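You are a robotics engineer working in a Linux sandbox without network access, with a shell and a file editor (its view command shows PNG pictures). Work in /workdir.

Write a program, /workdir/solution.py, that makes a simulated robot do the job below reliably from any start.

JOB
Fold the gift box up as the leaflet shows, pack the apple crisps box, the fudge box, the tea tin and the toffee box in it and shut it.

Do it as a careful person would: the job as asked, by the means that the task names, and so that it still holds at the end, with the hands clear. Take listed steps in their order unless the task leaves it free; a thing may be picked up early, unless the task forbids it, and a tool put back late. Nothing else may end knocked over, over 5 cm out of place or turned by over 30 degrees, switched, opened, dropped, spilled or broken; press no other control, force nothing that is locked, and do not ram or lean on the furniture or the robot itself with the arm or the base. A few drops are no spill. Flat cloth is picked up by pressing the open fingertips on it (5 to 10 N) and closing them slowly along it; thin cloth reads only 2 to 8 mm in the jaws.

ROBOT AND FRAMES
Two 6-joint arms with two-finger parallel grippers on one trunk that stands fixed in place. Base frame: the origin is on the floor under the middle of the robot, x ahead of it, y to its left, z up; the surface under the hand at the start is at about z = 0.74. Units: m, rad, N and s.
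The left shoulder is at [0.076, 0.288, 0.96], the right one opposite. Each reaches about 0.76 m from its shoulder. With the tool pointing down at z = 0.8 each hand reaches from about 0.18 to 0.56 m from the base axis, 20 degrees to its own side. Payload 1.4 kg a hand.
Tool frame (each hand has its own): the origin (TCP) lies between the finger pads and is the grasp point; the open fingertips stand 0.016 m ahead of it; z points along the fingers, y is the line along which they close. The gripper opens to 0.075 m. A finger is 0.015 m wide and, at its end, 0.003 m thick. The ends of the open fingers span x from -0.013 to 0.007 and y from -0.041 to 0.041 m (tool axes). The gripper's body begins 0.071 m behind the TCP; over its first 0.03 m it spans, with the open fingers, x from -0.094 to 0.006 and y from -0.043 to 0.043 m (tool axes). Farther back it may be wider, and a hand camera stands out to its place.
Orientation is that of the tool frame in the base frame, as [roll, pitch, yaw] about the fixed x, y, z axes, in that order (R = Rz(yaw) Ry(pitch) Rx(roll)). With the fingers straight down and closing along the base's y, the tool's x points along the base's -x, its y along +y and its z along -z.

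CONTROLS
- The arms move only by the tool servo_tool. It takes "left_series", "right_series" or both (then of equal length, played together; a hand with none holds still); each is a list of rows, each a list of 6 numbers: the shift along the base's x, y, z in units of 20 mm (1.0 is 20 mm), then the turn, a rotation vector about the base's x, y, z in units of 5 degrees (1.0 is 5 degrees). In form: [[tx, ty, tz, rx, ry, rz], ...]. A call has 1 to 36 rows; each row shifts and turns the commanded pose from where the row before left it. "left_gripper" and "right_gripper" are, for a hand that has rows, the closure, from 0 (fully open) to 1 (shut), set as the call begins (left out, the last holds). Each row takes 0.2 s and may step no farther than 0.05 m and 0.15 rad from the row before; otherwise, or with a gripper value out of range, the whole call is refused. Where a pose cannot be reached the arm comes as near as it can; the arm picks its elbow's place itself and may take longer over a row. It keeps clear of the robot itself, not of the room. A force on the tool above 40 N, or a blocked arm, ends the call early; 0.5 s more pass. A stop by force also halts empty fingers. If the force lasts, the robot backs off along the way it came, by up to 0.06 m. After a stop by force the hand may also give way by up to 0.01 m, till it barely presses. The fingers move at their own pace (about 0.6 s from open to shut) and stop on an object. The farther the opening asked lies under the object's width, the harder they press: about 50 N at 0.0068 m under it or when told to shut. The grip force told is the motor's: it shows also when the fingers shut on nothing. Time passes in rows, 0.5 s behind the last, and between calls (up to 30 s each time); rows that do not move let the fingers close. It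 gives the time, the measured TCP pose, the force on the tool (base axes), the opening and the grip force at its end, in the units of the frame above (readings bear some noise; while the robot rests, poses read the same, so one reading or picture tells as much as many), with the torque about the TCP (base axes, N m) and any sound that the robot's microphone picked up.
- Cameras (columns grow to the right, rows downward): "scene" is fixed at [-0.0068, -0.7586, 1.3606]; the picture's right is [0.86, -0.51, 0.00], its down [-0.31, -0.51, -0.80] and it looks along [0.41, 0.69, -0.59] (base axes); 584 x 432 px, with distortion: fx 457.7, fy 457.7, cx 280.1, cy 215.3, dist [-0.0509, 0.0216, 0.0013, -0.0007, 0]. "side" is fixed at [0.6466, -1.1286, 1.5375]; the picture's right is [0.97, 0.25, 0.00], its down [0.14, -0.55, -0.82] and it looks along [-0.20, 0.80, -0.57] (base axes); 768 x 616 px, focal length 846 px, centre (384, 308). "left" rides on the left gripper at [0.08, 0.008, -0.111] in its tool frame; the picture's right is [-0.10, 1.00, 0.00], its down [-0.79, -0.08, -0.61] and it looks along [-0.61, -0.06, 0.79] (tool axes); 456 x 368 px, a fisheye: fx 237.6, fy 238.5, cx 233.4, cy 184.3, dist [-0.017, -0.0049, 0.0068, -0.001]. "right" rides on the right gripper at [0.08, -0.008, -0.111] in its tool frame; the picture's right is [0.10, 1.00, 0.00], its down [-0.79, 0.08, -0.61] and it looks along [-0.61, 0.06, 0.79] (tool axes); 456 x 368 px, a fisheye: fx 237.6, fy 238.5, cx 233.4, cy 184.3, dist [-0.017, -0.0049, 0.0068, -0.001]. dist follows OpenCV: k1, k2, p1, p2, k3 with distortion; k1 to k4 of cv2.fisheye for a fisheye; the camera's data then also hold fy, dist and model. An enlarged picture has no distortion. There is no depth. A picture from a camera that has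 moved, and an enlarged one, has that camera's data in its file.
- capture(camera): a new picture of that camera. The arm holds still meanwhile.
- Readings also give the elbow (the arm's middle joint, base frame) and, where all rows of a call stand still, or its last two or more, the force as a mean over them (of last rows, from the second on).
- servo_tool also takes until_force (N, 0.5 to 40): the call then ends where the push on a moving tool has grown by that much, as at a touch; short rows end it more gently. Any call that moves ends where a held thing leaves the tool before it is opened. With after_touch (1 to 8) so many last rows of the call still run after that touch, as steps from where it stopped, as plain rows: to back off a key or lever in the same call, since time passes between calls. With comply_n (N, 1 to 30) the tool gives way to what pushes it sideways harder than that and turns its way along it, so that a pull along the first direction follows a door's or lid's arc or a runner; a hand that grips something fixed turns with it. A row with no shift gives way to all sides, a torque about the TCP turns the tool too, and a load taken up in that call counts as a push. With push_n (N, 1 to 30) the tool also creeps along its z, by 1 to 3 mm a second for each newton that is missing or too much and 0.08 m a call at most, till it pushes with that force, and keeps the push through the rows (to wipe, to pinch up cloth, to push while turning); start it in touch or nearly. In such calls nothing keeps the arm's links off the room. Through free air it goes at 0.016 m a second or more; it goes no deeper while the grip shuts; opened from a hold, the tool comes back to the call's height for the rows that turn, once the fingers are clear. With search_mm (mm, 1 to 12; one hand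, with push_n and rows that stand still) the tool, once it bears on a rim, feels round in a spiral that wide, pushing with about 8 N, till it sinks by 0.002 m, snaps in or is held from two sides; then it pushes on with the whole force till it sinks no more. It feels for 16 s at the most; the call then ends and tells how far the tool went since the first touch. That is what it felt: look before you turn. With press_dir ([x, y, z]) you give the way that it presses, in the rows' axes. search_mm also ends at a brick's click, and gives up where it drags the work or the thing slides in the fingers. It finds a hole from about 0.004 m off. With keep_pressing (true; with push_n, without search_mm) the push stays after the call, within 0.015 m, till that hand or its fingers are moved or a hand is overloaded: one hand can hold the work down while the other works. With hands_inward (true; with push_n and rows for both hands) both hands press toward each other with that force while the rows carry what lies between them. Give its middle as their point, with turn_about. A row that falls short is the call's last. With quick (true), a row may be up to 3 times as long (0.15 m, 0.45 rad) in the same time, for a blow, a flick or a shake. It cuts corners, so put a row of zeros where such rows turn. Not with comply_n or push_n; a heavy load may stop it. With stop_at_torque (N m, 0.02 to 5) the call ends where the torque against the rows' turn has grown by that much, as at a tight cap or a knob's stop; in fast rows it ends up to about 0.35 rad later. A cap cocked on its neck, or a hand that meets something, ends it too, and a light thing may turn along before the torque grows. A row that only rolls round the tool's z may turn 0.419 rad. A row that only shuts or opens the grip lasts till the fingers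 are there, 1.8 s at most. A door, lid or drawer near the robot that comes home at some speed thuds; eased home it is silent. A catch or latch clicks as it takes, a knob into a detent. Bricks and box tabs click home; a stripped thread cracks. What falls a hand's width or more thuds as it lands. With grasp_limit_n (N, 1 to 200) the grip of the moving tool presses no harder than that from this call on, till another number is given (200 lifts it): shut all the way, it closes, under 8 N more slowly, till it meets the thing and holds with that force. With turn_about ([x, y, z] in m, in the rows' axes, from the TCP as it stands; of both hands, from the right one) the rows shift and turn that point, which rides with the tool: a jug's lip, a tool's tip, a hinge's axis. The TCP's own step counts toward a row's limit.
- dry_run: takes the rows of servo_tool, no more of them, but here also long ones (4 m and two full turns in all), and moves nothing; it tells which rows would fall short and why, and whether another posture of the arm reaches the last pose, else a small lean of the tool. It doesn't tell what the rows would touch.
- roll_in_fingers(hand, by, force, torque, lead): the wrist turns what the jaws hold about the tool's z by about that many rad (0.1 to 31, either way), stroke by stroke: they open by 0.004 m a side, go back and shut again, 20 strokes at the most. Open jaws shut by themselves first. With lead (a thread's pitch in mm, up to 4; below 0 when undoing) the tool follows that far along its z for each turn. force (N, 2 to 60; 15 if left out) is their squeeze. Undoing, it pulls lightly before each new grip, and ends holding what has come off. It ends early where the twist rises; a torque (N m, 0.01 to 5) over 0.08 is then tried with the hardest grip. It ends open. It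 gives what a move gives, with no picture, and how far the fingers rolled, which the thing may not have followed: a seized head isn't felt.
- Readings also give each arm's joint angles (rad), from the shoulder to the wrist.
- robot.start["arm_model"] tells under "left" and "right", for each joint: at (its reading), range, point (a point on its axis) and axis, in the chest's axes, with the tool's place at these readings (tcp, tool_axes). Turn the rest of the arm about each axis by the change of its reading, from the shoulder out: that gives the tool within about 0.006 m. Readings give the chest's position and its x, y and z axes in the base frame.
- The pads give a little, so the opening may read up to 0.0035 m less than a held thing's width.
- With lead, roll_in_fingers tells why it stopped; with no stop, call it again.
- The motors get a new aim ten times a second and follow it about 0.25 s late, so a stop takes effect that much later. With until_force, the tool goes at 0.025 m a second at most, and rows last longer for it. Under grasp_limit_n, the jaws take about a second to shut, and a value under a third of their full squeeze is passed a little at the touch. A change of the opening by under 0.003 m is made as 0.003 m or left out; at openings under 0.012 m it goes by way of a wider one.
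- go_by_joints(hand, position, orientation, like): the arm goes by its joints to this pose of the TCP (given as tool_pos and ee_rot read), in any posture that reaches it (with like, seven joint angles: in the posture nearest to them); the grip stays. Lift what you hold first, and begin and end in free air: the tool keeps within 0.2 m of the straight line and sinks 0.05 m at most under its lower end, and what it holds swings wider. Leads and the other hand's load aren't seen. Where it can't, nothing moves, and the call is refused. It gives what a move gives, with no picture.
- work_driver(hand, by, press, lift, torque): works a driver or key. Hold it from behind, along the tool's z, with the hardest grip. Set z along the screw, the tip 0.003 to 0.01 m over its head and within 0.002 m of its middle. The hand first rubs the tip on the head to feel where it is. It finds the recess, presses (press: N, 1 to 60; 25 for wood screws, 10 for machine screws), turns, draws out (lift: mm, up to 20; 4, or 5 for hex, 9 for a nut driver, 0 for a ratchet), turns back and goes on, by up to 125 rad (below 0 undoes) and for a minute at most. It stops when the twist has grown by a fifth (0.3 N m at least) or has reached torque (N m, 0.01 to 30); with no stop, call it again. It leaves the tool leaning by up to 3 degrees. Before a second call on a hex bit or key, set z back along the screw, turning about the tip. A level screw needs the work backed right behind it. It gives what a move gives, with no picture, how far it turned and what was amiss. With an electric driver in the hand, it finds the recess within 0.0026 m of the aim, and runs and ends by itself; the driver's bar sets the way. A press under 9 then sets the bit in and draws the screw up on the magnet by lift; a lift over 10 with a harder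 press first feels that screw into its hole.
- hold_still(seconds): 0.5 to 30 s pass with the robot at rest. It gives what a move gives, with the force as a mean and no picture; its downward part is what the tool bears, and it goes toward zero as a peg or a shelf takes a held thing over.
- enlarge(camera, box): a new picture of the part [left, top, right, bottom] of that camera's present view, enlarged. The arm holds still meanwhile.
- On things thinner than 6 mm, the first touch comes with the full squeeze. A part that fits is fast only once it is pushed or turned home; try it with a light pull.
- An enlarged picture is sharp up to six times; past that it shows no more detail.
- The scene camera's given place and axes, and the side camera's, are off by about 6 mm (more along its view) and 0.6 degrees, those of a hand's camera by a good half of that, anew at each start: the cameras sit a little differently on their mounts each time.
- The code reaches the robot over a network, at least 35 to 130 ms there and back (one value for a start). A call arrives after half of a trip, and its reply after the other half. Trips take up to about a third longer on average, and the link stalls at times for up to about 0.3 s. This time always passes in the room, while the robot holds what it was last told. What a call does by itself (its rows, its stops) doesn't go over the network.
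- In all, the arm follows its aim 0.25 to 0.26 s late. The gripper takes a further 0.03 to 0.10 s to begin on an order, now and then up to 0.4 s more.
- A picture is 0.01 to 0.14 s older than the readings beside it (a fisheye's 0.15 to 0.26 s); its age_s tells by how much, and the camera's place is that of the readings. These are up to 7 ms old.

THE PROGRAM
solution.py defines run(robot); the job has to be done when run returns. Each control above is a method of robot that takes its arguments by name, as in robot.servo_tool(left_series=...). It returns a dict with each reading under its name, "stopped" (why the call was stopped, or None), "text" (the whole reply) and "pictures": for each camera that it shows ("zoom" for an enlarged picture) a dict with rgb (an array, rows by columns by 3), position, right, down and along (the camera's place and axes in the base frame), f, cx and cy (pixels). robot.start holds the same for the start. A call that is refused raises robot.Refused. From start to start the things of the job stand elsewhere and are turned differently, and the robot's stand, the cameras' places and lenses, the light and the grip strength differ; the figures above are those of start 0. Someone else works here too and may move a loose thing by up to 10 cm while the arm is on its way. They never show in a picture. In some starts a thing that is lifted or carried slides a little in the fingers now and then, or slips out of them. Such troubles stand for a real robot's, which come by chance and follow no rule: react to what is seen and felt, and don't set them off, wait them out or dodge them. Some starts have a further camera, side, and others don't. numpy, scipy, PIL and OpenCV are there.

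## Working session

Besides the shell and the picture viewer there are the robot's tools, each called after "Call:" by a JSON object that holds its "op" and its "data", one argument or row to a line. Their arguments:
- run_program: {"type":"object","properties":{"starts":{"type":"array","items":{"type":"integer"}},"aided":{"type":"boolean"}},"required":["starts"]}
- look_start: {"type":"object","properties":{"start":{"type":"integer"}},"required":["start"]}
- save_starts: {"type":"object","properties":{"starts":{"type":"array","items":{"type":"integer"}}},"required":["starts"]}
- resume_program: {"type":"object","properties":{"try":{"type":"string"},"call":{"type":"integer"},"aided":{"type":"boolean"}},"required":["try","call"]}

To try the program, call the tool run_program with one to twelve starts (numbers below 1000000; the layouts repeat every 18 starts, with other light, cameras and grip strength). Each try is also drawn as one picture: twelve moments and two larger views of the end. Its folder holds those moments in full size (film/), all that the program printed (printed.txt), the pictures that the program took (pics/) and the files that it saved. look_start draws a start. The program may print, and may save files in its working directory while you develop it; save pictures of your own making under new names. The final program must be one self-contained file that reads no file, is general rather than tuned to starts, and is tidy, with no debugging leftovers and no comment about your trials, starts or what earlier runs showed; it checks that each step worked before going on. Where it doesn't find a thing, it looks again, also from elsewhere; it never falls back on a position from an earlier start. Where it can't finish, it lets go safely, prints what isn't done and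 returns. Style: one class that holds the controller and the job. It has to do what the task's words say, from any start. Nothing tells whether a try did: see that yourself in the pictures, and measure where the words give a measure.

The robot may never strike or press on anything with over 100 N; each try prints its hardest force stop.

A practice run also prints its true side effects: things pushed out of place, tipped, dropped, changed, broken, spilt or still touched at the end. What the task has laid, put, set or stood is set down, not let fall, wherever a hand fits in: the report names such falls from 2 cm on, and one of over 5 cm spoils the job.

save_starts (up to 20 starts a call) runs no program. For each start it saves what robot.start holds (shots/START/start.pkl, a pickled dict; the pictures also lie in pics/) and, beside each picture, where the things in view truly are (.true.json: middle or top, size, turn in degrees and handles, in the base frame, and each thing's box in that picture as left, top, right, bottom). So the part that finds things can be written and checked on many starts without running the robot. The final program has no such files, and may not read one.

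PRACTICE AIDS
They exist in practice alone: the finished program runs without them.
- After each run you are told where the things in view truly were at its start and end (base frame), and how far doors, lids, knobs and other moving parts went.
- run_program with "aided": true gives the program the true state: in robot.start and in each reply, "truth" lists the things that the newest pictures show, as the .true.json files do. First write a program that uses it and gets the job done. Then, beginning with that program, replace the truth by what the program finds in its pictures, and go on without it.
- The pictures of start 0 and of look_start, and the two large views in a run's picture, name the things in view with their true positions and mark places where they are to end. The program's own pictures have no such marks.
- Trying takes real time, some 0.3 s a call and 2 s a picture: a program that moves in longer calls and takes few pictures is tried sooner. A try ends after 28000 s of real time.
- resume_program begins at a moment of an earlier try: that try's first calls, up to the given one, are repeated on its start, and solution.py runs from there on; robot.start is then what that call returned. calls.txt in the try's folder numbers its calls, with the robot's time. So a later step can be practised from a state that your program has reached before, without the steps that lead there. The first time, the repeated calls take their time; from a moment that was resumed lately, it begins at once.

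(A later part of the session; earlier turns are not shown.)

View /workdir/pics/m.png

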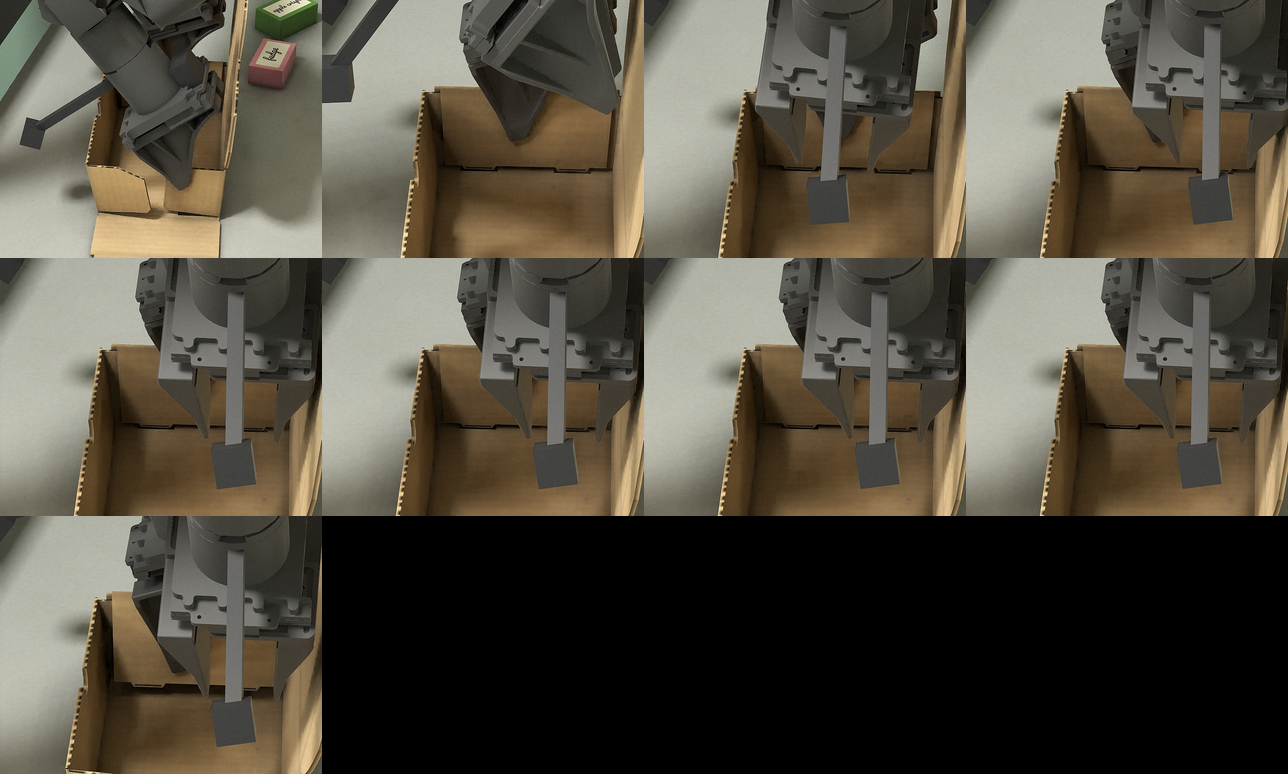

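```bash
cd /workdir && wc -l dev/*.py && cat dev/lib.py
```

```text
   58 dev/cal0.py
   39 dev/cal1.py
   43 dev/cal2.py
   27 dev/e1.py
   12 dev/e10.py
   13 dev/e11.py
    5 dev/e12.py
    4 dev/e13.py
   20 dev/e14.py
    5 dev/e15.py
    7 dev/e16.py
    6 dev/e17.py
    8 dev/e18.py
    9 dev/e19.py
   17 dev/e2.py
    7 dev/e20.py
    4 dev/e21.py
    4 dev/e22.py
    5 dev/e23.py
    5 dev/e24.py
    3 dev/e25.py
    6 dev/e26.py
   12 dev/e27.py
    6 dev/e3.py
   27 dev/e4.py
   15 dev/e5.py
   22 dev/e6.py
    4 dev/e7.py
   16 dev/e8.py
   19 dev/e9.py
   25 dev/geo.py
  225 dev/job.py
   19 dev/lay.py
  157 dev/lib.py
   25 dev/mock.py
   14 dev/mont.py
   10 dev/rd.py
  175 dev/sim.py
 1078 total
import numpy as np, cv2, pickle
from scipy.spatial.transform import Rotation as Rot
np.set_printoptions(precision=4,suppress=True,linewidth=200)
UP=np.array([0,0,1.0]); rad=np.radians; deg=np.degrees
def unit(v):
    v=np.asarray(v,float); return v/np.linalg.norm(v)
def rot(axis,a): return Rot.from_rotvec(unit(axis)*a).as_matrix()
def rvec(R): return Rot.from_matrix(R).as_rotvec()
def orient(z,x):
    z=unit(z); x=unit(np.asarray(x,float)-z*np.dot(x,z)); return np.stack([x,np.cross(z,x),z],1)
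def down(yaw): return orient(-UP,[-np.cos(yaw),-np.sin(yaw),0])
def wrap(a): return (a+np.pi)%(2*np.pi)-np.pi
LO=np.array([-2.58,-1.535,0.0,-1.294,-1.535,-2.059]); HI=np.array([2.58,2.059,2.81,1.776,1.535,2.059])
class Arm:
    """closed-form model in own angles: heading, shoulder (from vertical), elbow bend, wrist pitch, wrist yaw, roll"""
    L1,L2,L3=0.264,0.2523,0.074
    W=np.array([-0.0444,0,-0.166])
    def __init__(s,name):
        s.name=name; s.sg=1 if name=='left' else -1
        s.base=np.array([0.06,0.3*s.sg,0.96]); s.x=np.zeros(18); s.tamed=0
    K=np.array([80,80,80,10,10,10.])
    def jac(s,q,at):
        pts,ax,p,R=s.frames(q); c=p+R@at
        return np.array([np.r_[np.cross(a,c-b),a] for a,b in zip(ax,pts)]).T
    def loaded(s,pose,F,at):
        q=s.ik(*pose)[0]; return s.fk(q+s.jac(q,at)[:3].T@F/s.K)
    def true(s,p,R):
        p,R=s.fk(s.ik(p,R)[0]+s.x[:6]); B=Rot.from_rotvec(s.x[9:12]).as_matrix()
        return s.base+B@(p-s.base)+s.x[6:9],B@R
    def read(s,p,R):
        B=Rot.from_rotvec(s.x[9:12]).as_matrix()
        q,m=s.ik(s.base+B.T@(p-s.x[6:9]-s.base),B.T@R)
        return s.fk(q-s.x[:6])
    def frames(s,q):
        Rh=rot(UP,q[0]); Y=[0,1,0]
        p2=s.base+Rh[:,0]*0.02
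        p3=p2+Rh@rot(Y,q[1])@UP*s.L1
        p4=p3+Rh@rot(Y,q[1]+q[2])@UP*s.L2
        R4=Rh@rot(Y,q[1]+q[2]+q[3]); w=p4+R4[:,2]*s.L3
        R5=R4@rot([1,0,0],q[4]); R=R5@rot(UP,q[5])
        return [s.base,p2,p3,p4,w,w],[UP,Rh[:,1],Rh[:,1],Rh[:,1],R4[:,0],R5[:,2]],w-R@s.W,R
    def fk(s,q): return s.frames(q)[2:]
    def ik(s,p,R):
        w=p+R@s.W-s.base; h=np.arctan2(w[1],w[0]); Q=rot(UP,-h)@R; z=Q[:,2]
        q5=-np.arcsin(np.clip(z[1],-1,1)); t=np.arctan2(z[0],z[2])%(2*np.pi)
        M=(rot([0,1,0],t)@rot([1,0,0],q5)).T@Q; q6=np.arctan2(M[1,0],M[0,0])
        a=np.hypot(w[0],w[1])-0.02-s.L3*np.sin(t); b=w[2]-s.L3*np.cos(t); d=np.hypot(a,b)
        c=(d*d-s.L1**2-s.L2**2)/(2*s.L1*s.L2); q3=np.arccos(np.clip(c,-1,1))
        q2=np.arctan2(a,b)-np.arctan2(s.L2*np.sin(q3),s.L1+s.L2*np.cos(q3))
        q=np.array([h,q2,q3,wrap(t-q2-q3),q5,q6])
        m=min(np.min(q-LO),np.min(HI-q),(s.L1+s.L2-d)*10)
        s.room=np.r_[q-LO,HI-q,(s.L1+s.L2-d)*10]
        return q,m
    HULL=np.array([[x,y,z] for x,ys,z in((.102,.026,-.1),(.102,.026,-.14),(-.095,.062,-.06),(.007,.062,-.06),(0,.04,.016)) for y in(-ys,ys)])
    def slack(s,p,R):
        B=Rot.from_rotvec(s.x[9:12]).as_matrix(); q=s.ik(s.base+B.T@(p-s.x[6:9]-s.base),B.T@R)[0]-s.x[:6]; far=s.room[-1]
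        p,R=s.fk(q); c=p+s.HULL@R.T
        return np.r_[q-LO-0.04,HI-q-0.04,far-0.04,10*np.maximum(c[:,0]-0.195,c[:,2]-0.86)]
    def tame(s,p,R):
        tip=p+R[:,2]*0.016; R0=R
        for _ in range(90):
            g=s.slack(tip-R[:,2]*0.016,R); side=unit(np.cross(UP,tip-s.base))
            if min(g[2],g[9],g[12])<0: w=-side
            elif min(g[5],g[11])<0: w=R[:,2]*(1 if g[5]<0 else -1)
            elif g[13:].min()<0: w=np.array([0,1,0])
            elif min(g[3],g[8])<0: w=side
            else: break
            R=rot(w,0.012)@R
        s.tamed=max(s.tamed,deg(np.linalg.norm(rvec(R@R0.T))))
        return tip-R[:,2]*0.016,R
class Base:
    def __init__(s,robot,cal={}):
        s.robot=robot; s.r=robot.start; s.arm={h:Arm(h) for h in('left','right')}
        for h in cal: s.arm[h].x=np.array(cal[h])
        s.cmd={h:s.meas(h) for h in s.arm}; s.T={}; s.log=[]; s.cams=dict(robot.start.get('pictures',{}))
    def meas(s,h): return s.arm[h].true(np.array(s.r[h+'_tool_pos'],float),Rot.from_euler('xyz',s.r[h+'_ee_rot']).as_matrix())
    def frame(s,x,y,yaw): s.o=np.array([x,y,0.74]); s.Q=rot(UP,yaw); s.yaw=yaw
    def pose(s,tip,R,at=(0,0,16)):
        R=s.Q@R; return s.o+s.Q@np.array(tip,float)/1000-R@np.array(at,float)/1000,R
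    def push(s,h,tip,R,F,at=(0,0,16)): return s.arm[h].loaded(s.pose(tip,R,at),s.Q@np.array(F,float),np.array(at)/1000)
    def dump(s): pickle.dump(s.log,open('log.pkl','wb'))
    def tip(s,h,at=(0,0,16),cmd=False):
        p,R=s.cmd[h] if cmd else s.meas(h); return np.round(s.Q.T@(p+R@np.array(at,float)/1000-s.o)*1000,1)
    def tell(s,tag,h,at=(0,0,16)): print(tag,h[0],'cmd',s.tip(h,at,True),'is',s.tip(h,at),'F',np.round(s.Q.T@s.force(h),1))
    def see(s,tip,size=0.3,cam='side',parts=()):
        s.zoom(cam,s.o+s.Q@np.array(tip,float)/1000,size)
        now={k:t['now'] for k,t in s.T.items() if 'now' in t and t['clock']==s.r['clock'] and abs(t['now'])>1}
        b=s.T['gift box']; print('   t',s.r['clock'],now,'box',b['centre'],b['yaw'],b['tilt'])
    def force(s,h): return np.array(s.r.get(h+'_mean force',s.r[h+'_wrist_force']))
    def play(s,paths,grip={},**kw):
        for h in paths:
            A=s.arm[h]; out=[s.cmd[h]]; A.tamed=0
            for b in paths[h]: out+=s.line(out[-1],A.tame(*b),0.045,0.14)
            paths[h]=out[1:]
            if A.tamed>8: print('tamed',h,s.r['clock'],round(A.tamed))
        n=max(len(v) for v in paths.values())
        paths={h:list(v)+[v[-1]]*(n-len(v)) for h,v in paths.items()}
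        for i in range(0,n,36):
            a=dict(kw)
            for h,v in paths.items():
                p,R=s.arm[h].read(*s.cmd[h]); rows=[]
                for b in v[i:i+36]:
                    p1,R1=s.arm[h].read(*b)
                    rows.append([float(x) for x in np.r_[(p1-p)/0.02,deg(rvec(R1@R.T))/5]]); p,R=p1,R1
                a[h+'_series']=rows; s.cmd[h]=b
                if h in grip and i==0: a[h+'_gripper']=float(grip[h])
            s.r=s.robot.servo_tool(**a)
            s.log.append(dict(r={k:v for k,v in s.r.items() if k not in('text','pictures')},cmd={h:s.arm[h].read(*s.cmd[h]) for h in s.arm}))
            odd=[l for l in s.r['text'].split('\n') if l and not l.startswith(('clock','left_','right_','chest','left joints','right joints'))]
            if odd: print('TEXT',s.r['clock'],odd)
            for h in paths:
                if h+' hand out of reach' in s.r['text']: s.cmd[h]=s.meas(h)
            if s.r['stopped']:
                print('STOP',s.r['clock'],s.r['stopped'])
                for h in paths: s.cmd[h]=s.meas(h)
                return False
        return True
    def line(s,a,b,step=0.02,turn=0.12):
        rv=rvec(b[1]@a[1].T); n=int(max(1,np.ceil(np.linalg.norm(b[0]-a[0])/step),np.ceil(np.linalg.norm(rv)/turn)))
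        return [(a[0]+(b[0]-a[0])*k/n,Rot.from_rotvec(rv*k/n).as_matrix()@a[1]) for k in range(1,n+1)]
    def sweep(s,h,a,b,step=0.035):
        A=s.arm[h]; a=A.tame(*a); b=A.tame(*b); q0,_=A.ik(*a); q1,m=A.ik(*b)
        n=int(max(1,np.ceil(np.linalg.norm(b[0]-a[0])/step)))
        while True:
            out=[(a[0]+(b[0]-a[0])*k/n,A.fk(q0+(q1-q0)*k/n)[1]) for k in range(1,n)]+[b]
            if max(np.linalg.norm(rvec(y[1]@x[1].T)) for x,y in zip([a]+out,out))<0.14: return out
            n+=1
    def go(s,h,p,R=None,step=0.02,grip=None,**kw):
        R=s.cmd[h][1] if R is None else R
        return s.play({h:s.line(s.cmd[h],(np.array(p,float),R),step)},{} if grip is None else {h:grip},**kw)
    def travel(s,h,p,R,grip=None):
        return s.play({h:s.sweep(h,s.cmd[h],(np.array(p,float),R))},{} if grip is None else {h:grip})
    def via(s,h,pts,step=0.01,grip=None,**kw):
        path=[]; a=s.cmd[h]
        for p in pts:
            b=p if isinstance(p,tuple) else (np.array(p,float),a[1])
            path+=s.line(a,b,step); a=b
        return s.play({h:path},{} if grip is None else {h:grip},**kw)
    def grip(s,h,g,n=4,**kw): return s.play({h:[s.cmd[h]]*n},{h:g},**kw)
    def note(s,r):
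        s.r={**s.r,**r}
        for t in r.get('truth') or []: s.T[t['name'].replace('gift box ','')]=dict(t,clock=s.r['clock'])
    def snap(s,cam):
        s.note(s.robot.capture(camera=cam)); return s.r['pictures'][cam]
    def zoom(s,cam,P,size):
        if cam not in s.cams: s.cams[cam]=s.snap(cam)
        c=s.cams[cam]
        d=np.array(P)-c['position']; z=d@c['along']; H,W=c['rgb'].shape[:2]
        x=c['cx']+c['f']*(d@c['right'])/z; y=c['cy']+c['f']*(d@c['down'])/z; w=c['f']*size/z/2; hh=w*H/W
        s.note(s.robot.enlarge(camera=cam,box=[int(max(0,x-w)),int(max(0,y-hh)),int(min(W,x+w)),int(min(H,y+hh))])); return s.r['pictures']['zoom']
    def park(s,h):
        return np.array([0.22,0.45*s.arm[h].sg,0.98]),down(0.6*s.arm[h].sg)
CAL0={'right':[*rad([-0.25,0.33,0.89,1.38,-0.94,1.51]),0.01116,-0.00166,-0.00012,*rad([-0.02,-0.61,-0.25])]+[0]*6,
'left':[*rad([0.56,0.14,0.31,-5.78,2.52,0.33]),-0.02405,0.00182,0.00172,*rad([0.2,-0.62,0.56])]+[0]*6}
def tool(body,lean_to=0,lean=0):
    """box-frame orientation: body side toward azimuth body; the tool's top leans by lean toward azimuth lean_to (deg)"""
    a=rad(lean_to); return rot([-np.sin(a),np.cos(a),0],rad(lean))@down(rad(body))
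```

```bash
cd /workdir && cat dev/job.py
```

```text
def sin(a): return np.sin(rad(a))
def cos(a): return np.cos(rad(a))
MID=np.array([0,0,16.]); OTHER={'left':'right','right':'left'}; SIDE={'left':1,'right':-1}
def tilt(body,back=0,side=0):
    """body side toward azimuth body; top leaned toward the lid by back, then toward +v by side (deg)"""
    return rot([1,0,0],rad(-side))@rot([0,1,0],rad(back))@down(rad(body))
def pad(R,toward,gap=75):
    """tip of the finger that lies toward a direction"""
    return np.array([0,np.sign(R[:,1]@toward)*gap/2,16])
class Job(Base):
    def resume(s,x,y,yaw):
        s.frame(x,y,rad(yaw)); s.note(s.robot.start)
        for h,(p,R) in CMD.items(): s.cmd[h]=s.arm[h].true(np.array(p),np.array(R))
        s.log.append(dict(r=dict(clock=s.r['clock']),cmd={h:s.arm[h].read(*s.cmd[h]) for h in s.arm}))
    def look(s,tag='',at=(0,0,30),size=0.35):
        if type(s.robot).__name__=='Sim': s.robot.show(tag); s.robot.shot(); return
        s.zoom('side',s.o+s.Q@np.array(at,float)/1000,size); b=s.T['gift box']; ab=lambda n:''.join(w[0] for w in n.split()) if n!='lid' else n
        print(s.r['clock'],tag,' '.join(f"{ab(k)}={t['now']:.0f}" for k,t in s.T.items() if 'now' in t and t['clock']==s.r['clock'] and abs(t['now'])>2),'| box',b['centre'],b['yaw']+90,b['tilt'])
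    def reframe(s):
        if type(s.robot).__name__=='Sim': s.note(s.robot.read())
        else: s.zoom('side',s.o,0.3)
        b=s.T['gift box']; s.frame(*b['centre'][:2],rad(b['yaw']+90))
    def above(s,h,tip,R,at=MID,clear=60,grip=None):
        p,Rw=s.pose(tip,R,at); a=s.cmd[h]; b=(p+UP*clear/1000,Rw); path=[]
        if a[0][2]<b[0][2]: a=(np.r_[a[0][:2],b[0][2]],a[1]); path+=s.line(s.cmd[h],a,0.03)
        c=(np.r_[b[0][:2],a[0][2]],Rw); path+=s.sweep(h,a,c)
        if c[0][2]>b[0][2]: path+=s.line(c,b,0.03)
        s.play({h:path},{} if grip is None else {h:grip})
    def away(s,h,up=60):
        g=SIDE[h]; a=s.cmd[h]; b=(np.r_[a[0][:2],max(a[0][2],min(0.93,a[0][2]+up/1000))],a[1]); s.play({h:s.line(a,b)+s.sweep(h,b,(np.array([0.33,0.33*g,0.93]),down(0)))})
    def hold(s,h,tip,R,F=(0,0,-15),clear=90):
        s.above(h,tip,R,grip=1,clear=clear); s.via(h,[s.pose(np.add(tip,[0,0,10]),R)]+[s.pose(tip,R)]*2+[s.push(h,tip,R,F)]*3,step=0.015,grasp_limit_n=200)
    def unhold(s,h,tip,R,up=90):
        s.via(h,[s.pose(tip,R)]*2+[s.pose(np.add(tip,[0,0,up]),R)],step=0.015)
    def hold_wall(s,h,a0=44,press=15,a1=92,l0=0,l1=None,N=200,e=0):
        """pinch the back ear, raise the back wall by it and press it on the base"""
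        g=SIDE[h]
        def at(a): return np.array([61.5+28*cos(a)-30*sin(a),(100+e)*g,1.5+28*sin(a)+30*cos(a)])
        def R(a): return tilt(0,back=l0-(a-a0) if l1 is None else max(l1,l0-(a-a0)),side=-g*1.5*(a-a0)/(a1-a0))
        s.above(h,at(a0),R(a0),grip=0.45); s.via(h,[s.pose(at(a0),R(a0))]*3); s.grip(h,1,n=6,grasp_limit_n=N); s.look('pinched')
        s.play({h:[s.push(h,at(a),R(a),[0,0,-min(4,(a-a0)/4) if press else 0]) for a in np.linspace(a0,a1,int(a1-a0)//3)]+[s.push(h,at(a1),R(a1),[0,0,-f]) for f in np.linspace(5,press,6) if press]}); s.look('held')
        s.ear=(at,R)
    def drop_wall(s,h,a1,a2):
        at,R=s.ear; s.via(h,[s.pose(at(a),R(a)) for a in np.linspace(a1,a2,8)]); s.grip(h,0.5); s.via(h,[s.pose(at(a2)+70*UP-R(a2)[:,2]*20,R(a2))],step=0.02)
    def drag(s,x,y,yaw):
        H={h:(np.array([0,60*g,4]),tilt(0,back=-14,side=10*g)) for h,g in SIDE.items()}
        for h in H: s.above(h,*H[h],grip=1,clear=90)
        s.play({h:s.line(s.cmd[h],s.pose(*H[h]))+[s.pose(*H[h])]+[s.push(h,*H[h],[0,0,-4])]*2 for h in H})
        a=np.array([*s.o[:2],s.yaw]); b=np.array([x,y,rad(yaw)]); n=int(np.linalg.norm((b-a)*[1,1,.1])/0.008)+2; paths={h:[] for h in H}; last=None
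        for t in np.linspace(0,1,n):
            s.frame(*(a+(b-a)*t))
            for h in H:
                w=(b-a)[2]*np.cross(UP,s.Q@H[h][0]/1000)+np.r_[(b-a)[:2],0]; paths[h].append(s.push(h,*H[h],s.Q.T@unit(w)*2-4*UP))
        s.play(paths); s.play({h:[s.pose(*H[h])]*2+s.line(s.pose(*H[h]),s.pose(H[h][0]+90*UP,H[h][1])) for h in H})
    def front_ear(s,h,top=150):
        g=SIDE[h]; P=lambda a,z=38:np.array([-61.5+30*sin(a),g*(100+30*cos(a)),z]); R=lambda a:tilt(g*(90-max(a,6)))
        s.above(h,P(0)-[14,0,0],R(0),grip=0.1); s.via(h,[s.pose(P(0)-[14,0,0],R(0))]*2); s.via(h,[s.pose(P(0)-[d,0,0],R(0)) for d in(12,8,4,0,0,0,0)],grip=1,grasp_limit_n=25)
        s.via(h,[s.pose(P(a),R(a)) for a in range(5,top+1,5)]+[s.pose(P(top),R(top))]*2); s.look('ear')
        s.via(h,[s.pose(P(a),R(a)) for a in range(top,84,-6)]); s.grip(h,0.65,n=2); s.via(h,[s.pose(P(85,90),R(85))],step=0.02); s.look('ear')
    def crease(s,h,hinge,out,length,top,R,r=42,N=5,gap=11,k=1,jaw=45):
        """lift a flat panel by the friction of one pad on its edge and fold it over to the angle top"""
        out=np.array(out,float); at=pad(R,out,jaw); P=lambda a,r:np.r_[hinge,0]+r*(out*cos(a)+UP*sin(a)); F=lambda a,n,t:-n*(out*cos(a)+UP*sin(a))+t*(UP*cos(a)-out*sin(a))
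        s.above(h,P(0,length+gap)+2*UP,R,at,grip=1-jaw/75)
        s.via(h,[s.pose(P(0,length+gap)+2*UP,R,at)]+[s.push(h,P(0,length+gap),R,-6*UP,at)]*2+[s.push(h,P(0,length+1),R,-3*UP,at)]*2+[s.push(h,P(0,length),R,-3.5*UP-n*out,at) for n in(N/3,N*2/3,N,N)],step=0.015); s.tell('edge',h,at)
        s.via(h,[s.push(h,P(a,length),R,F(a,N-1,1.5),at) for a in range(0,57,4)],step=0.006); s.look('up')
        s.via(h,[s.pose(P(55,length)+8*out,R,at),s.pose(P(30,length+20),R,at),s.pose(P(3,length+14),R,at),s.pose(P(5,length),R,at)],step=0.012)
        s.via(h,[s.push(h,P(a,r+(length-r)*max(0,1-a/45)),R,F(a,0,k*(0.5+a/80)),at) for a in np.arange(10,top+1,5)]+[s.push(h,P(top,r),R,F(top,0,k*(0.5+top/80)),at)]*3,step=0.008); s.look('over')
        s.via(h,[s.pose(P(a,r+6)+5*out,R,at) for a in np.arange(top,60,-10)]+[s.pose(P(40,length+30),R,at)]); s.look('free')
    def roll_side(s,h):
        g=SIDE[h]; U=-10; R=lambda l:tilt(0,back=-25,side=l*g); P=lambda w,z:[U,w*g,z]; F=lambda w,z:[0,w*g,z]; at=lambda gap:pad(R(0),[0,-g,0],gap)
        s.above(h,P(165,76),R(60),at(62),grip=1-62/75); s.via(h,[s.pose(P(165,76),R(60),at(62))])
        way=[(136,76,60,0,0),(115,78,60,-1,0),(98,78,60,-1.5,0),(82,76,52,-2,0),(68,68,40,-2,-1)]
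        path=[s.push(h,P(w,z),R(l),F(fw,fz),at(62)) for w,z,l,fw,fz in way]
        for k in range(1,5): s.via(h,path[k-(k==1):k+1],step=0.008); s.look('roll')
        for gap,w,z,l,fw,fz in((48,66,52,28,-2,-3),(34,73,39,15,-2,-3),(22,84,32,5,-2,-3),(12,94,28,0,-2,-2)):
            s.via(h,[s.push(h,P(w,z),R(l),F(fw,fz),at(gap))]*2,grip=1-gap/75); s.look('close')
        s.grip(h,1); s.look('shut')
    def back_ears(s):
        for h,g in SIDE.items():
            o=OTHER[h]; H=([85,-42*g,4],tilt(0,back=-10,side=-16*g)); s.hold(o,*H)
            s.crease(h,[87,100*g],[0,g,0],57,158,tilt(0,back=-8,side=9*g)); s.away(h); s.unhold(o,*H); s.reframe()
    def raise_back(s):
        H=([-5,55,4],tilt(-80,side=25)); s.hold('left',*H); s.hold_wall('right',0,0,55,0); s.drop_wall('right',55,25); s.hold_wall('right',22,0,84,10); s.drop_wall('right',84,42); s.unhold('left',*H); s.look('raised'); s.reframe()
    def front(s):
        H=([28,55,4],tilt(0,side=18)); s.away('right'); s.hold('left',*H,F=(0,0,-22))
        s.crease('right',[-61.5,-65],[-1,0,0],62.5,160,tilt(90,back=-9,side=-2),r=46,k=3,N=6); s.front_ear('right'); s.away('right'); s.unhold('left',*H); s.away('left'); s.reframe()
        H=([20,-62,4],tilt(0,side=-22)); s.hold('right',*H); s.front_ear('left'); s.away('left'); s.unhold('right',*H); s.reframe()
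    def crease_side(s,h,back):
        g=SIDE[h]; o=OTHER[h]; H=([-10,-45*g,4],tilt(0,back=back,side=-18*g)); s.away(h); s.hold(o,*H,F=(0,0,-20))
        s.crease(h,[-8,171*g],[0,g,0],62.5,145,tilt(0,back=back,side=9*g)); s.crease(h,[-12,103*g],[0,g,0],69,85,tilt(0,back=back,side=15*g),r=45,gap=25,k=1.7,jaw=75); s.away(h); s.unhold(o,*H); s.reframe()
    def push2(s,h,tip,R,at,loads):
        A=s.arm[h]; q=A.ik(*s.pose(tip,R,at))[0]
        return A.fk(q+sum(A.jac(q,np.array(a)/1000)[:3].T@(s.Q@np.array(F,float)) for F,a in loads)/A.K)
    def pry(s,h,edge,out,body,top=32,N=12,press=22,back=0,side=0):
        """one fingertip anchors the blank beyond the crease, the other squeezes the panel's edge and the hand rocks it up"""
        out=np.array(out,float); ax=np.cross(out,UP); R=lambda a:rot(ax,rad(a))@tilt(body,back,side); far=lambda w:pad(R(0),-out,w); near=lambda w:pad(R(0),out,w)
        P=np.r_[edge,3]-70*out; w=70
        s.above(h,P,R(-2.3),far(75),grip=0)
        s.via(h,[s.pose(P+5*UP,R(-2.3),far(75))]+[s.push2(h,P,R(-2.3),far(75),[(-f*UP,far(75)),(-5*UP,near(75))]) for f in(5,12,press,press)],step=0.015); s.tell('down',h,near(75))
        s.play({h:[s.push2(h,P,R(-2.3),far(w),[(-press*UP,far(w)),(-4*UP,near(w))])]*6},{h:1},grasp_limit_n=N); print('open',s.r[h+'_opening']); s.look('grip',P+40*out,0.15)
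        for a0,a1 in((-2,top/2),(top/2,top)):
            s.via(h,[s.push2(h,P,R(a),far(w),[(-press*UP,far(w)),(2*UP,near(w))]) for a in np.linspace(a0,a1,6)]); print('open',s.r[h+'_opening']); s.look('pry',P+40*out,0.15)
        s.grip(h,0,n=2); s.via(h,[s.pose(P+2*UP,R(top),far(75)),s.pose(P+60*UP,R(top),far(75))],step=0.02); s.look('free',P+40*out,0.15)
    def fold(s,h,hinge,out,length,top,R,r=42,M=1.0,jaw=45,gap=10,z0=1.5):
        """push a panel that stands off the table over to the angle top with one pad; M: its force at the edge as it starts to yield"""
        out=np.array(out,float); at=pad(R,out,jaw); H=np.r_[hinge,z0]; P=lambda a,r:H+r*(out*cos(a)+UP*sin(a))
        def F(a,k=1):
            t=k*M*length/r*(0.55+max(a,12)/27); b=max(a,50); return t*(UP*cos(b)-out*sin(b))*(1.3 if a<50 else 1)
        rr=lambda a:r+(length-4-r)*max(0,1-a/45)
        s.above(h,P(0,length+gap),R,at,grip=1-jaw/75)
        s.via(h,[s.pose(P(0,length+gap),R,at)]+[s.push(h,P(0,length+gap),R,-2*UP,at)]*2+[s.push(h,P(0,length),R,-1*UP,at)]+[s.push(h,P(a,rr(a)),R,F(a),at) for a in range(0,61,5)],step=0.012); s.tell('60',h,at); s.look('up')
        s.via(h,[s.push(h,P(a,r),R,F(a),at) for a in np.arange(65,top+1,5)]+[s.push(h,P(top,r),R,F(top),at)],step=0.012); k=1
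        for _ in range(4):
            d=s.tip(h,at)-H; a=deg(np.arctan2(d[2],d@out))%360; print('   at',round(a),round(np.hypot(d[2],d@out)),np.round(s.Q.T@s.force(h),1))
            if a>top-4: break
            k+=min(0.4,(top-a)/40); s.via(h,[s.push(h,P(top,r),R,F(top,k),at)]*2)
        s.look('over')
        s.via(h,[s.push(h,P(a,r+4),R,F(a,max(0,(a-top/2)/(top/2))),at) for a in np.arange(top,70,-10)]+[s.pose(P(60,r+15),R,at),s.pose(P(45,length+35),R,at)],step=0.015); s.look('free')
    def dry(s,paths):
        n=max(len(v) for v in paths.values()); a={}
        for h,v in paths.items():
            p,R=s.arm[h].read(*s.cmd[h]); rows=[]
            for b in list(v)+[v[-1]]*(n-len(v)):
                p1,R1=s.arm[h].read(*s.arm[h].tame(*b)); rows.append([float(x) for x in np.r_[(p1-p)/0.02,deg(rvec(R1@R.T))/5]]); p,R=p1,R1
            a[h+'_series']=rows
        return s.robot.dry_run(**a)['text']
    def steer(s,h,way,k=1,grip=None,tries=1,tol=4):
        """way: (tip, orientation, point of the tool, expected force); the force is scaled until the tip gets to the end"""
        for i in range(tries):
            s.via(h,[s.push(h,p,R,k*np.array(F),at) for p,R,at,F in way+way[-1:]],step=0.015,grip=grip); way=way[-1:]; p,R,at,F=way[0]
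            q,Q=s.push(h,p,R,F,at); D=s.Q.T@(q+Q@at/1000-s.o)*1000-p; lag=(p-s.tip(h,at))@unit(F)
            k=float(np.clip(k+lag/(D@unit(F)),0.6*k,1.5*k)); print('   steer',np.round(p),s.tip(h,at),'lag %.1f k %.2f'%(lag,k),np.round(s.Q.T@s.force(h),1))
            if lag<tol: break
        return k
    def fold_way(s,hinge,out,length,R,M,w,jaw):
        out=np.array(out,float); r=length/62; T=np.array([(0,64,0),(15,59,1),(30,52,12),(46,39,22),(62,25,32),(81,6,42),(100,-8,46),(120,-23,40),(140,-35,30),(160,-43,16),(170,-45,8)])
        x,z=(np.interp(w,T[:,0],T[:,i])*r for i in(1,2)); t=M*(0.55+w/27)*np.interp(w,[0,15,30,62,81,100],[0,1.5,1.7,1.1,1.1,1.33]); b=np.interp(w,[0,81,100,180],[78,81,100,180])
        return np.r_[hinge,1.5]+x*out+z*UP,R,pad(R,out,jaw),t*(UP*cos(b)-out*sin(b))
    def fold(s,h,hinge,out,length,top,R,M=1.0,R2=None):
        out=np.array(out,float); R2=R if R2 is None else R2; at=pad(R,out,50); P=np.r_[hinge,0]+(length+10)*out; W=lambda a,b,R,jaw:[s.fold_way(hinge,out,length,R,M,w,jaw) for w in np.linspace(a,b,int(abs(b-a)/7)+2)]
        s.above(h,P,R,at,grip=1-50/75); s.via(h,[s.pose(P+UP,R,at)]+[s.push(h,P,R,-2*UP,at)]*2,step=0.015)
        k=s.steer(h,W(10,46,R,50)); k=s.steer(h,W(53,81,R,50),k,tries=2,tol=10); s.look('up')
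        if top>120: k=s.steer(h,W(88,120,R2,26),k,grip=1-26/75,tries=2,tol=10)
        k=s.steer(h,W(min(127,top),top,R2,26),k,tries=3); s.look('over')
        s.via(h,[s.push(h,p,R,F*k*f,at) for (p,R,at,F),f in zip(W(top,75,R2,26)[::2],np.r_[np.linspace(1,0,5),[0]*9])]+[s.pose(np.r_[hinge,length+15]+25*out,R,pad(R,out,26))],step=0.02); s.look('free')
    def pry(s,h,edge,out,body,top=30,N=15,span=73,side=0,again=False):
        out=np.array(out,float); ax=np.cross(out,UP); R=lambda a:rot(ax,rad(a))@tilt(body,0,side); far=lambda w:pad(R(0),-out,w); near=lambda w:pad(R(0),out,w)
        P=np.r_[edge,3]-span*out; L=lambda a,w,f,n:s.push2(h,P,R(a),far(w),[(-f*UP,far(w)),(-n*UP,near(w))]); w=span-2
        s.above(h,P,R(-2.3),far(75),grip=0,clear=30)
        s.via(h,[s.pose(P+5*UP,R(-2.3),far(75))]+[L(-2.3,75,13*f,12*f) for f in(.2,.5,1,1)],step=0.015); s.tell('down',h,near(75))
        s.play({h:[L(-2.3,w,13,12)]*3},{h:1},grasp_limit_n=N); print('open',s.r[h+'_opening'],s.r[h+'_grip_force'])
        if not top: return P,R,far
        s.via(h,[L(a,w,21,-1) for a in np.linspace(-2,top,int(top/4)+2)]); print('open',s.r[h+'_opening']); s.look('pry',P+40*out,0.2)
        s.grip(h,0,n=1); s.via(h,[s.pose(P+2*UP,R(top),far(75)),s.pose(P+40*UP,R(top),far(75))],step=0.02); s.look('free',P+40*out,0.2)
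    def turn_wall(s,h,hinge,out,R0,r,a0,a1,M,side=0,press=4):
        """turn a pinched panel about its crease"""
        out=np.array(out,float); ax=np.cross(out,UP); A=s.arm[h]; path=[]
        for w in np.linspace(a0,a1,int(abs(a1-a0)/4)+2):
            R=rot(ax,rad(w-90))@R0(w); P=np.r_[hinge,1.5]+r*(out*cos(w)+UP*sin(w)); q=A.ik(*s.pose(P,R))[0]; J=A.jac(q,MID/1000)
            path.append(A.fk(q+(J[:3].T@(-press*UP)+J[3:].T@(s.Q@ax)*M(w))/A.K))
        s.via(h,path+path[-1:],step=0.015)
    def lift_side(s,h,U=-5,back=-20,top=56,N=3.5):
        g=SIDE[h]; out=np.array([0,g,0.]); R=tilt(0,back=back,side=16*g); at=pad(R,out,60); L=130.5
        P=lambda a,r:np.array([U,103*g,0])+r*(out*cos(a)+UP*sin(a)); F=lambda a,n,t:-n*(out*cos(a)+UP*sin(a))+t*(UP*cos(a)-out*sin(a))
        s.above(h,P(0,L+13)+2*UP,R,at,grip=0.2)
        s.via(h,[s.pose(P(0,L+13)+2*UP,R,at)]+[s.push(h,P(0,L+13),R,-6*UP,at)]*2+[s.push(h,P(0,L+1),R,-3*UP,at)]*2+[s.push(h,P(0,L),R,-3.5*UP-n*out,at) for n in(N/3,N*2/3,N,N)],step=0.015); s.tell('edge',h,at)
        s.via(h,[s.push(h,P(a,L-1-a/5),R,F(a,N*max(0.1,1-a/50),1.3),at) for a in range(0,top+1,2)],step=0.012); s.look('up')
        s.via(h,[s.pose(P(a,L+r),R,at) for a,r in((top-8,-5),(top-16,8),(top-24,20))],step=0.02); s.look('free')
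    def roll(s,h,U=-5,back=-20,M=0.135,r=46,look=True):
        g=SIDE[h]; R=lambda l:tilt(0,back=back,side=l*g); V=lambda p:np.array([0,p[0]*g,p[1]]); e=lambda a:np.array([cos(a),sin(a)])
        def W(p,l,gap,F): return s.push(h,V(p)+[U,0,0],R(l),V(F),pad(R(0),[0,-g,0],gap))
        A=lambda a,r=64+r:np.array([103,1.5])+r*e(a)+3*e(a-90)
        s.above(h,V(A(8,150))+[U,0,0],R(35),grip=1,clear=70)
        s.via(h,[W(A(8,150),35,0,(0,0))]+[W(A(a,64+r+max(0,40-a)*.6),35,0,1.3*e(a+90)*min(1,a/40)) for a in range(14,75,5)],step=0.015); s.tell('74',h); s.look('roll')
        B=lambda f:np.array([103-f/180*7,65])+r*e(90+f)+2.5*e(f)
        s.via(h,[W(A(74),35,52,1.3*e(164))]*2+[W(A(a),35,52,1.3*e(a+90)) for a in(80,85,90)]+[W(B(f),35,52,M*1000/r*e(180+f)) for f in range(10,91,10)]+[W(B(90),35,52,M*1000/r*e(270))]*2,grip=1-52/75,step=0.015); s.tell('f90',h,pad(R(0),[0,-g,0],52)); s.look('roll')
        for f,l in((105,30),(120,24),(135,17),(150,10),(165,4),(178,0)):
            p=B(f); gap=(104.5-p[0])/cos(l); F=M*1000/r*e(180+f)+[-1.5-3*-cos(f)*2,0]
            s.via(h,[W(p,l,gap,F)]*2,grip=1-gap/75,step=0.015,grasp_limit_n=200); look and s.look('f%d'%f)
        s.grip(h,1); s.look('shut')
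    def overfold(s,h,V,a0,M=0.25,l=25,r=45,body=112,side=-12):
        """the near pad lifts the front wall from a0 and lays it over on the base"""
        out=np.array([-1.,0,0]); H=np.array([-61.5,V,1.5]); e=lambda a:out*cos(a)+UP*sin(a); R=lambda l:tilt(body,-l,side); at=lambda gap:pad(R(0),out,gap)+[4,0,0]
        def W(a):
            if a<90-l:
                d=min(np.interp(a,[10,40],[11,62-r]),62*sin(a)/cos(l)); return H+62*e(a)+1.5*e(a-90)-d*e(90-l),R(l),at(40),M/0.062/sin(a+l+5)*e(175-l)
            return H+r*e(a)+2*e(a-90),R(np.interp(a,[90,150],[l,14])),at(40),M*1000/r*e(a+90)
        P=H+80*out; s.above(h,P,R(l),at(40),grip=1-40/75); s.via(h,[s.pose(P,R(l),at(40))]+[s.push(h,P-1.5*UP,R(l),-2*UP,at(40))]*2,step=0.015); s.tell('down',h,at(40)); k=1
        for A in(np.arange(a0,46,5),np.arange(50,91,8),np.arange(98,131,8),np.arange(138,171,8)):
            k=s.steer(h,[W(a) for a in A],k,tries=2,tol=8); s.look('fold',(-40,V,40),0.3)
        p,Q,t,F=W(176); s.via(h,[s.push(h,p,Q,k*F-4*UP,t)]*3); s.tell('flat',h,t); s.look('flat',(-40,V,40),0.3)
        s.via(h,[s.push(h,p,Q,F*k*max(0,(a-95)/81),t) for a in range(170,79,-10) for p,Q,t,F in[W(a)]]+[s.pose(H+25*out+50*UP,R(l),t),s.pose(H+35*out+90*UP,R(l),t)],step=0.02); s.look('free',(-40,V,40),0.3)
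    def overfold(s,h,V,M=0.25,r=45,body=95,side=-15,gap=28):
        """the near fingertip lays the upright front wall over on the base"""
        out=np.array([-1.,0,0]); H=np.array([-61.5,V,1.5]); e=lambda a:out*cos(a)+UP*sin(a); R=tilt(body,-10,side); t=pad(R,out,gap)
        W=lambda a:(H+r*e(a)+2*e(a-90),R,t,M*1000/r*e(a+90))
        s.via(h,[s.push(h,H+z*e(80)+2*out,tilt(90+(body-90)*z/r,-10*z/r,side*z/r),[4,0,0],t) for z in(5,15,25,35,r)],grip=1-gap/75,step=0.012); s.tell('risen',h,t); s.look('risen',(-40,V,40),0.3); k=1
        for A in(np.arange(88,121,8),np.arange(128,169,8)):
            k=s.steer(h,[W(a) for a in A],k,tries=2,tol=8); s.look('fold',(-40,V,40),0.3)
        p,Q,t,F=W(176); s.via(h,[s.push(h,p,Q,k*F-4*UP,t)]*3); s.tell('flat',h,t); s.look('flat',(-40,V,40),0.3)
        s.via(h,[s.push(h,p,Q,F*k*max(0,(a-95)/81),t) for a in range(170,79,-10) for p,Q,t,F in[W(a)]]+[s.pose(H+18*out+50*UP,R,t),s.pose(H+22*out+90*UP,R,t)],step=0.02); s.look('free',(-40,V,40),0.3)
    def stand_wall(s,h,a0=33,ear=80,l0=0,l1=-36,N=12,press=15,M=0.26):
        """pinch the back ear lightly so that it pivots in the fingers, bring the back wall upright by it and press it on the base"""
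        g=SIDE[h]; r,e=31,40; P=lambda a,d=0:np.array([61.5+r*cos(a)-e*sin(a),(100+d)*g,1.5+r*sin(a)+e*cos(a)]); d0=e*cos(ear)
        R=lambda a:tilt(0,back=np.interp(a,[a0,85],[l0,l1]),side=g*np.interp(a,[a0,92],[4,0])); F=lambda a:M/np.hypot(r,e)*1000*np.array([-sin(a+52),0,cos(a+52)])
        s.above(h,P(a0,d0),R(a0),grip=0.45,clear=45); s.via(h,[s.pose(P(a0,d0),R(a0))]*2+[s.pose(P(a0,d0/2),R(a0))],step=0.015); s.grip(h,1,n=6,grasp_limit_n=N); s.look('pinched')
        for A in(np.arange(a0+3,65,3),np.arange(66,96,3)): s.via(h,[s.push(h,P(a,2),R(a),F(a)*min(1,0.5+(a-a0)/20)) for a in A]); s.tell('up',h); s.look('up')
        s.via(h,[s.push(h,P(93),R(93),F(93)-3*UP)]*3); s.tell('up',h); s.look('down')
        s.grip(h,1,n=3,grasp_limit_n=200); s.via(h,[s.push(h,P(92),R(92),[0,0,-f]) for f in np.linspace(8,press,4)]); s.tell('held',h); s.look('held')
    def ear_pose(s,h,a,lean,d=0,r=34,e=35):
        return np.array([61.5+r*cos(a)-e*sin(a),(100+d)*SIDE[h],1.5+r*sin(a)+e*cos(a)]),tilt(0,back=lean)
    def take_ear(s,h,a,lean,ear=82):
        d=35*cos(ear); P,R=s.ear_pose(h,a,lean,d); s.above(h,P-R[:,2]*25,R,grip=0.45,clear=30)
        s.via(h,[s.pose(P,R)]*2+[s.pose(*s.ear_pose(h,a,lean,d/3))],step=0.015); s.grip(h,1,n=4,grasp_limit_n=200); s.held[h]=(a,lean)
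    def swing(s,h,a1,press=4,M=0.25):
        a0,l0=s.held[h]; A=s.arm[h]; path=[]
        for a,f in [(a,4) for a in np.linspace(a0,a1,int(abs(a1-a0)/4)+2)]+[(a1,f) for f in np.linspace(4,press,3)]:
            P,R=s.ear_pose(h,a,l0-(a-a0)); q=A.ik(*s.pose(P,R))[0]; J=A.jac(q,MID/1000); t=(M-f*(61.5-P[0])/1000)*(a1>a0)*(f<=4)
            path.append(A.fk(q+(J[:3].T@(-f*UP)-J[3:].T@s.Q[:,1]*t)/A.K))
        s.via(h,path,step=0.015); s.held[h]=(a1,l0-(a1-a0))
    def leave_ear(s,h):
        P,R=s.ear_pose(h,*s.held[h]); s.via(h,[s.pose(P,R)]*2,step=0.02); s.grip(h,0.6,n=1); s.via(h,[s.pose(P-R[:,2]*45+10*UP,R),s.pose(P-R[:,2]*55+50*UP,R)],step=0.02)
    def sync(s,h):
        if type(s.robot).__name__=='Sim': return
        p,R=s.arm[h].read(*s.cmd[h]); s.tell('sync0',h); s.r=s.robot.go_by_joints(hand=h,position=p.tolist(),orientation=Rot.from_matrix(R).as_euler('xyz').tolist()); s.tell('sync1',h)
```

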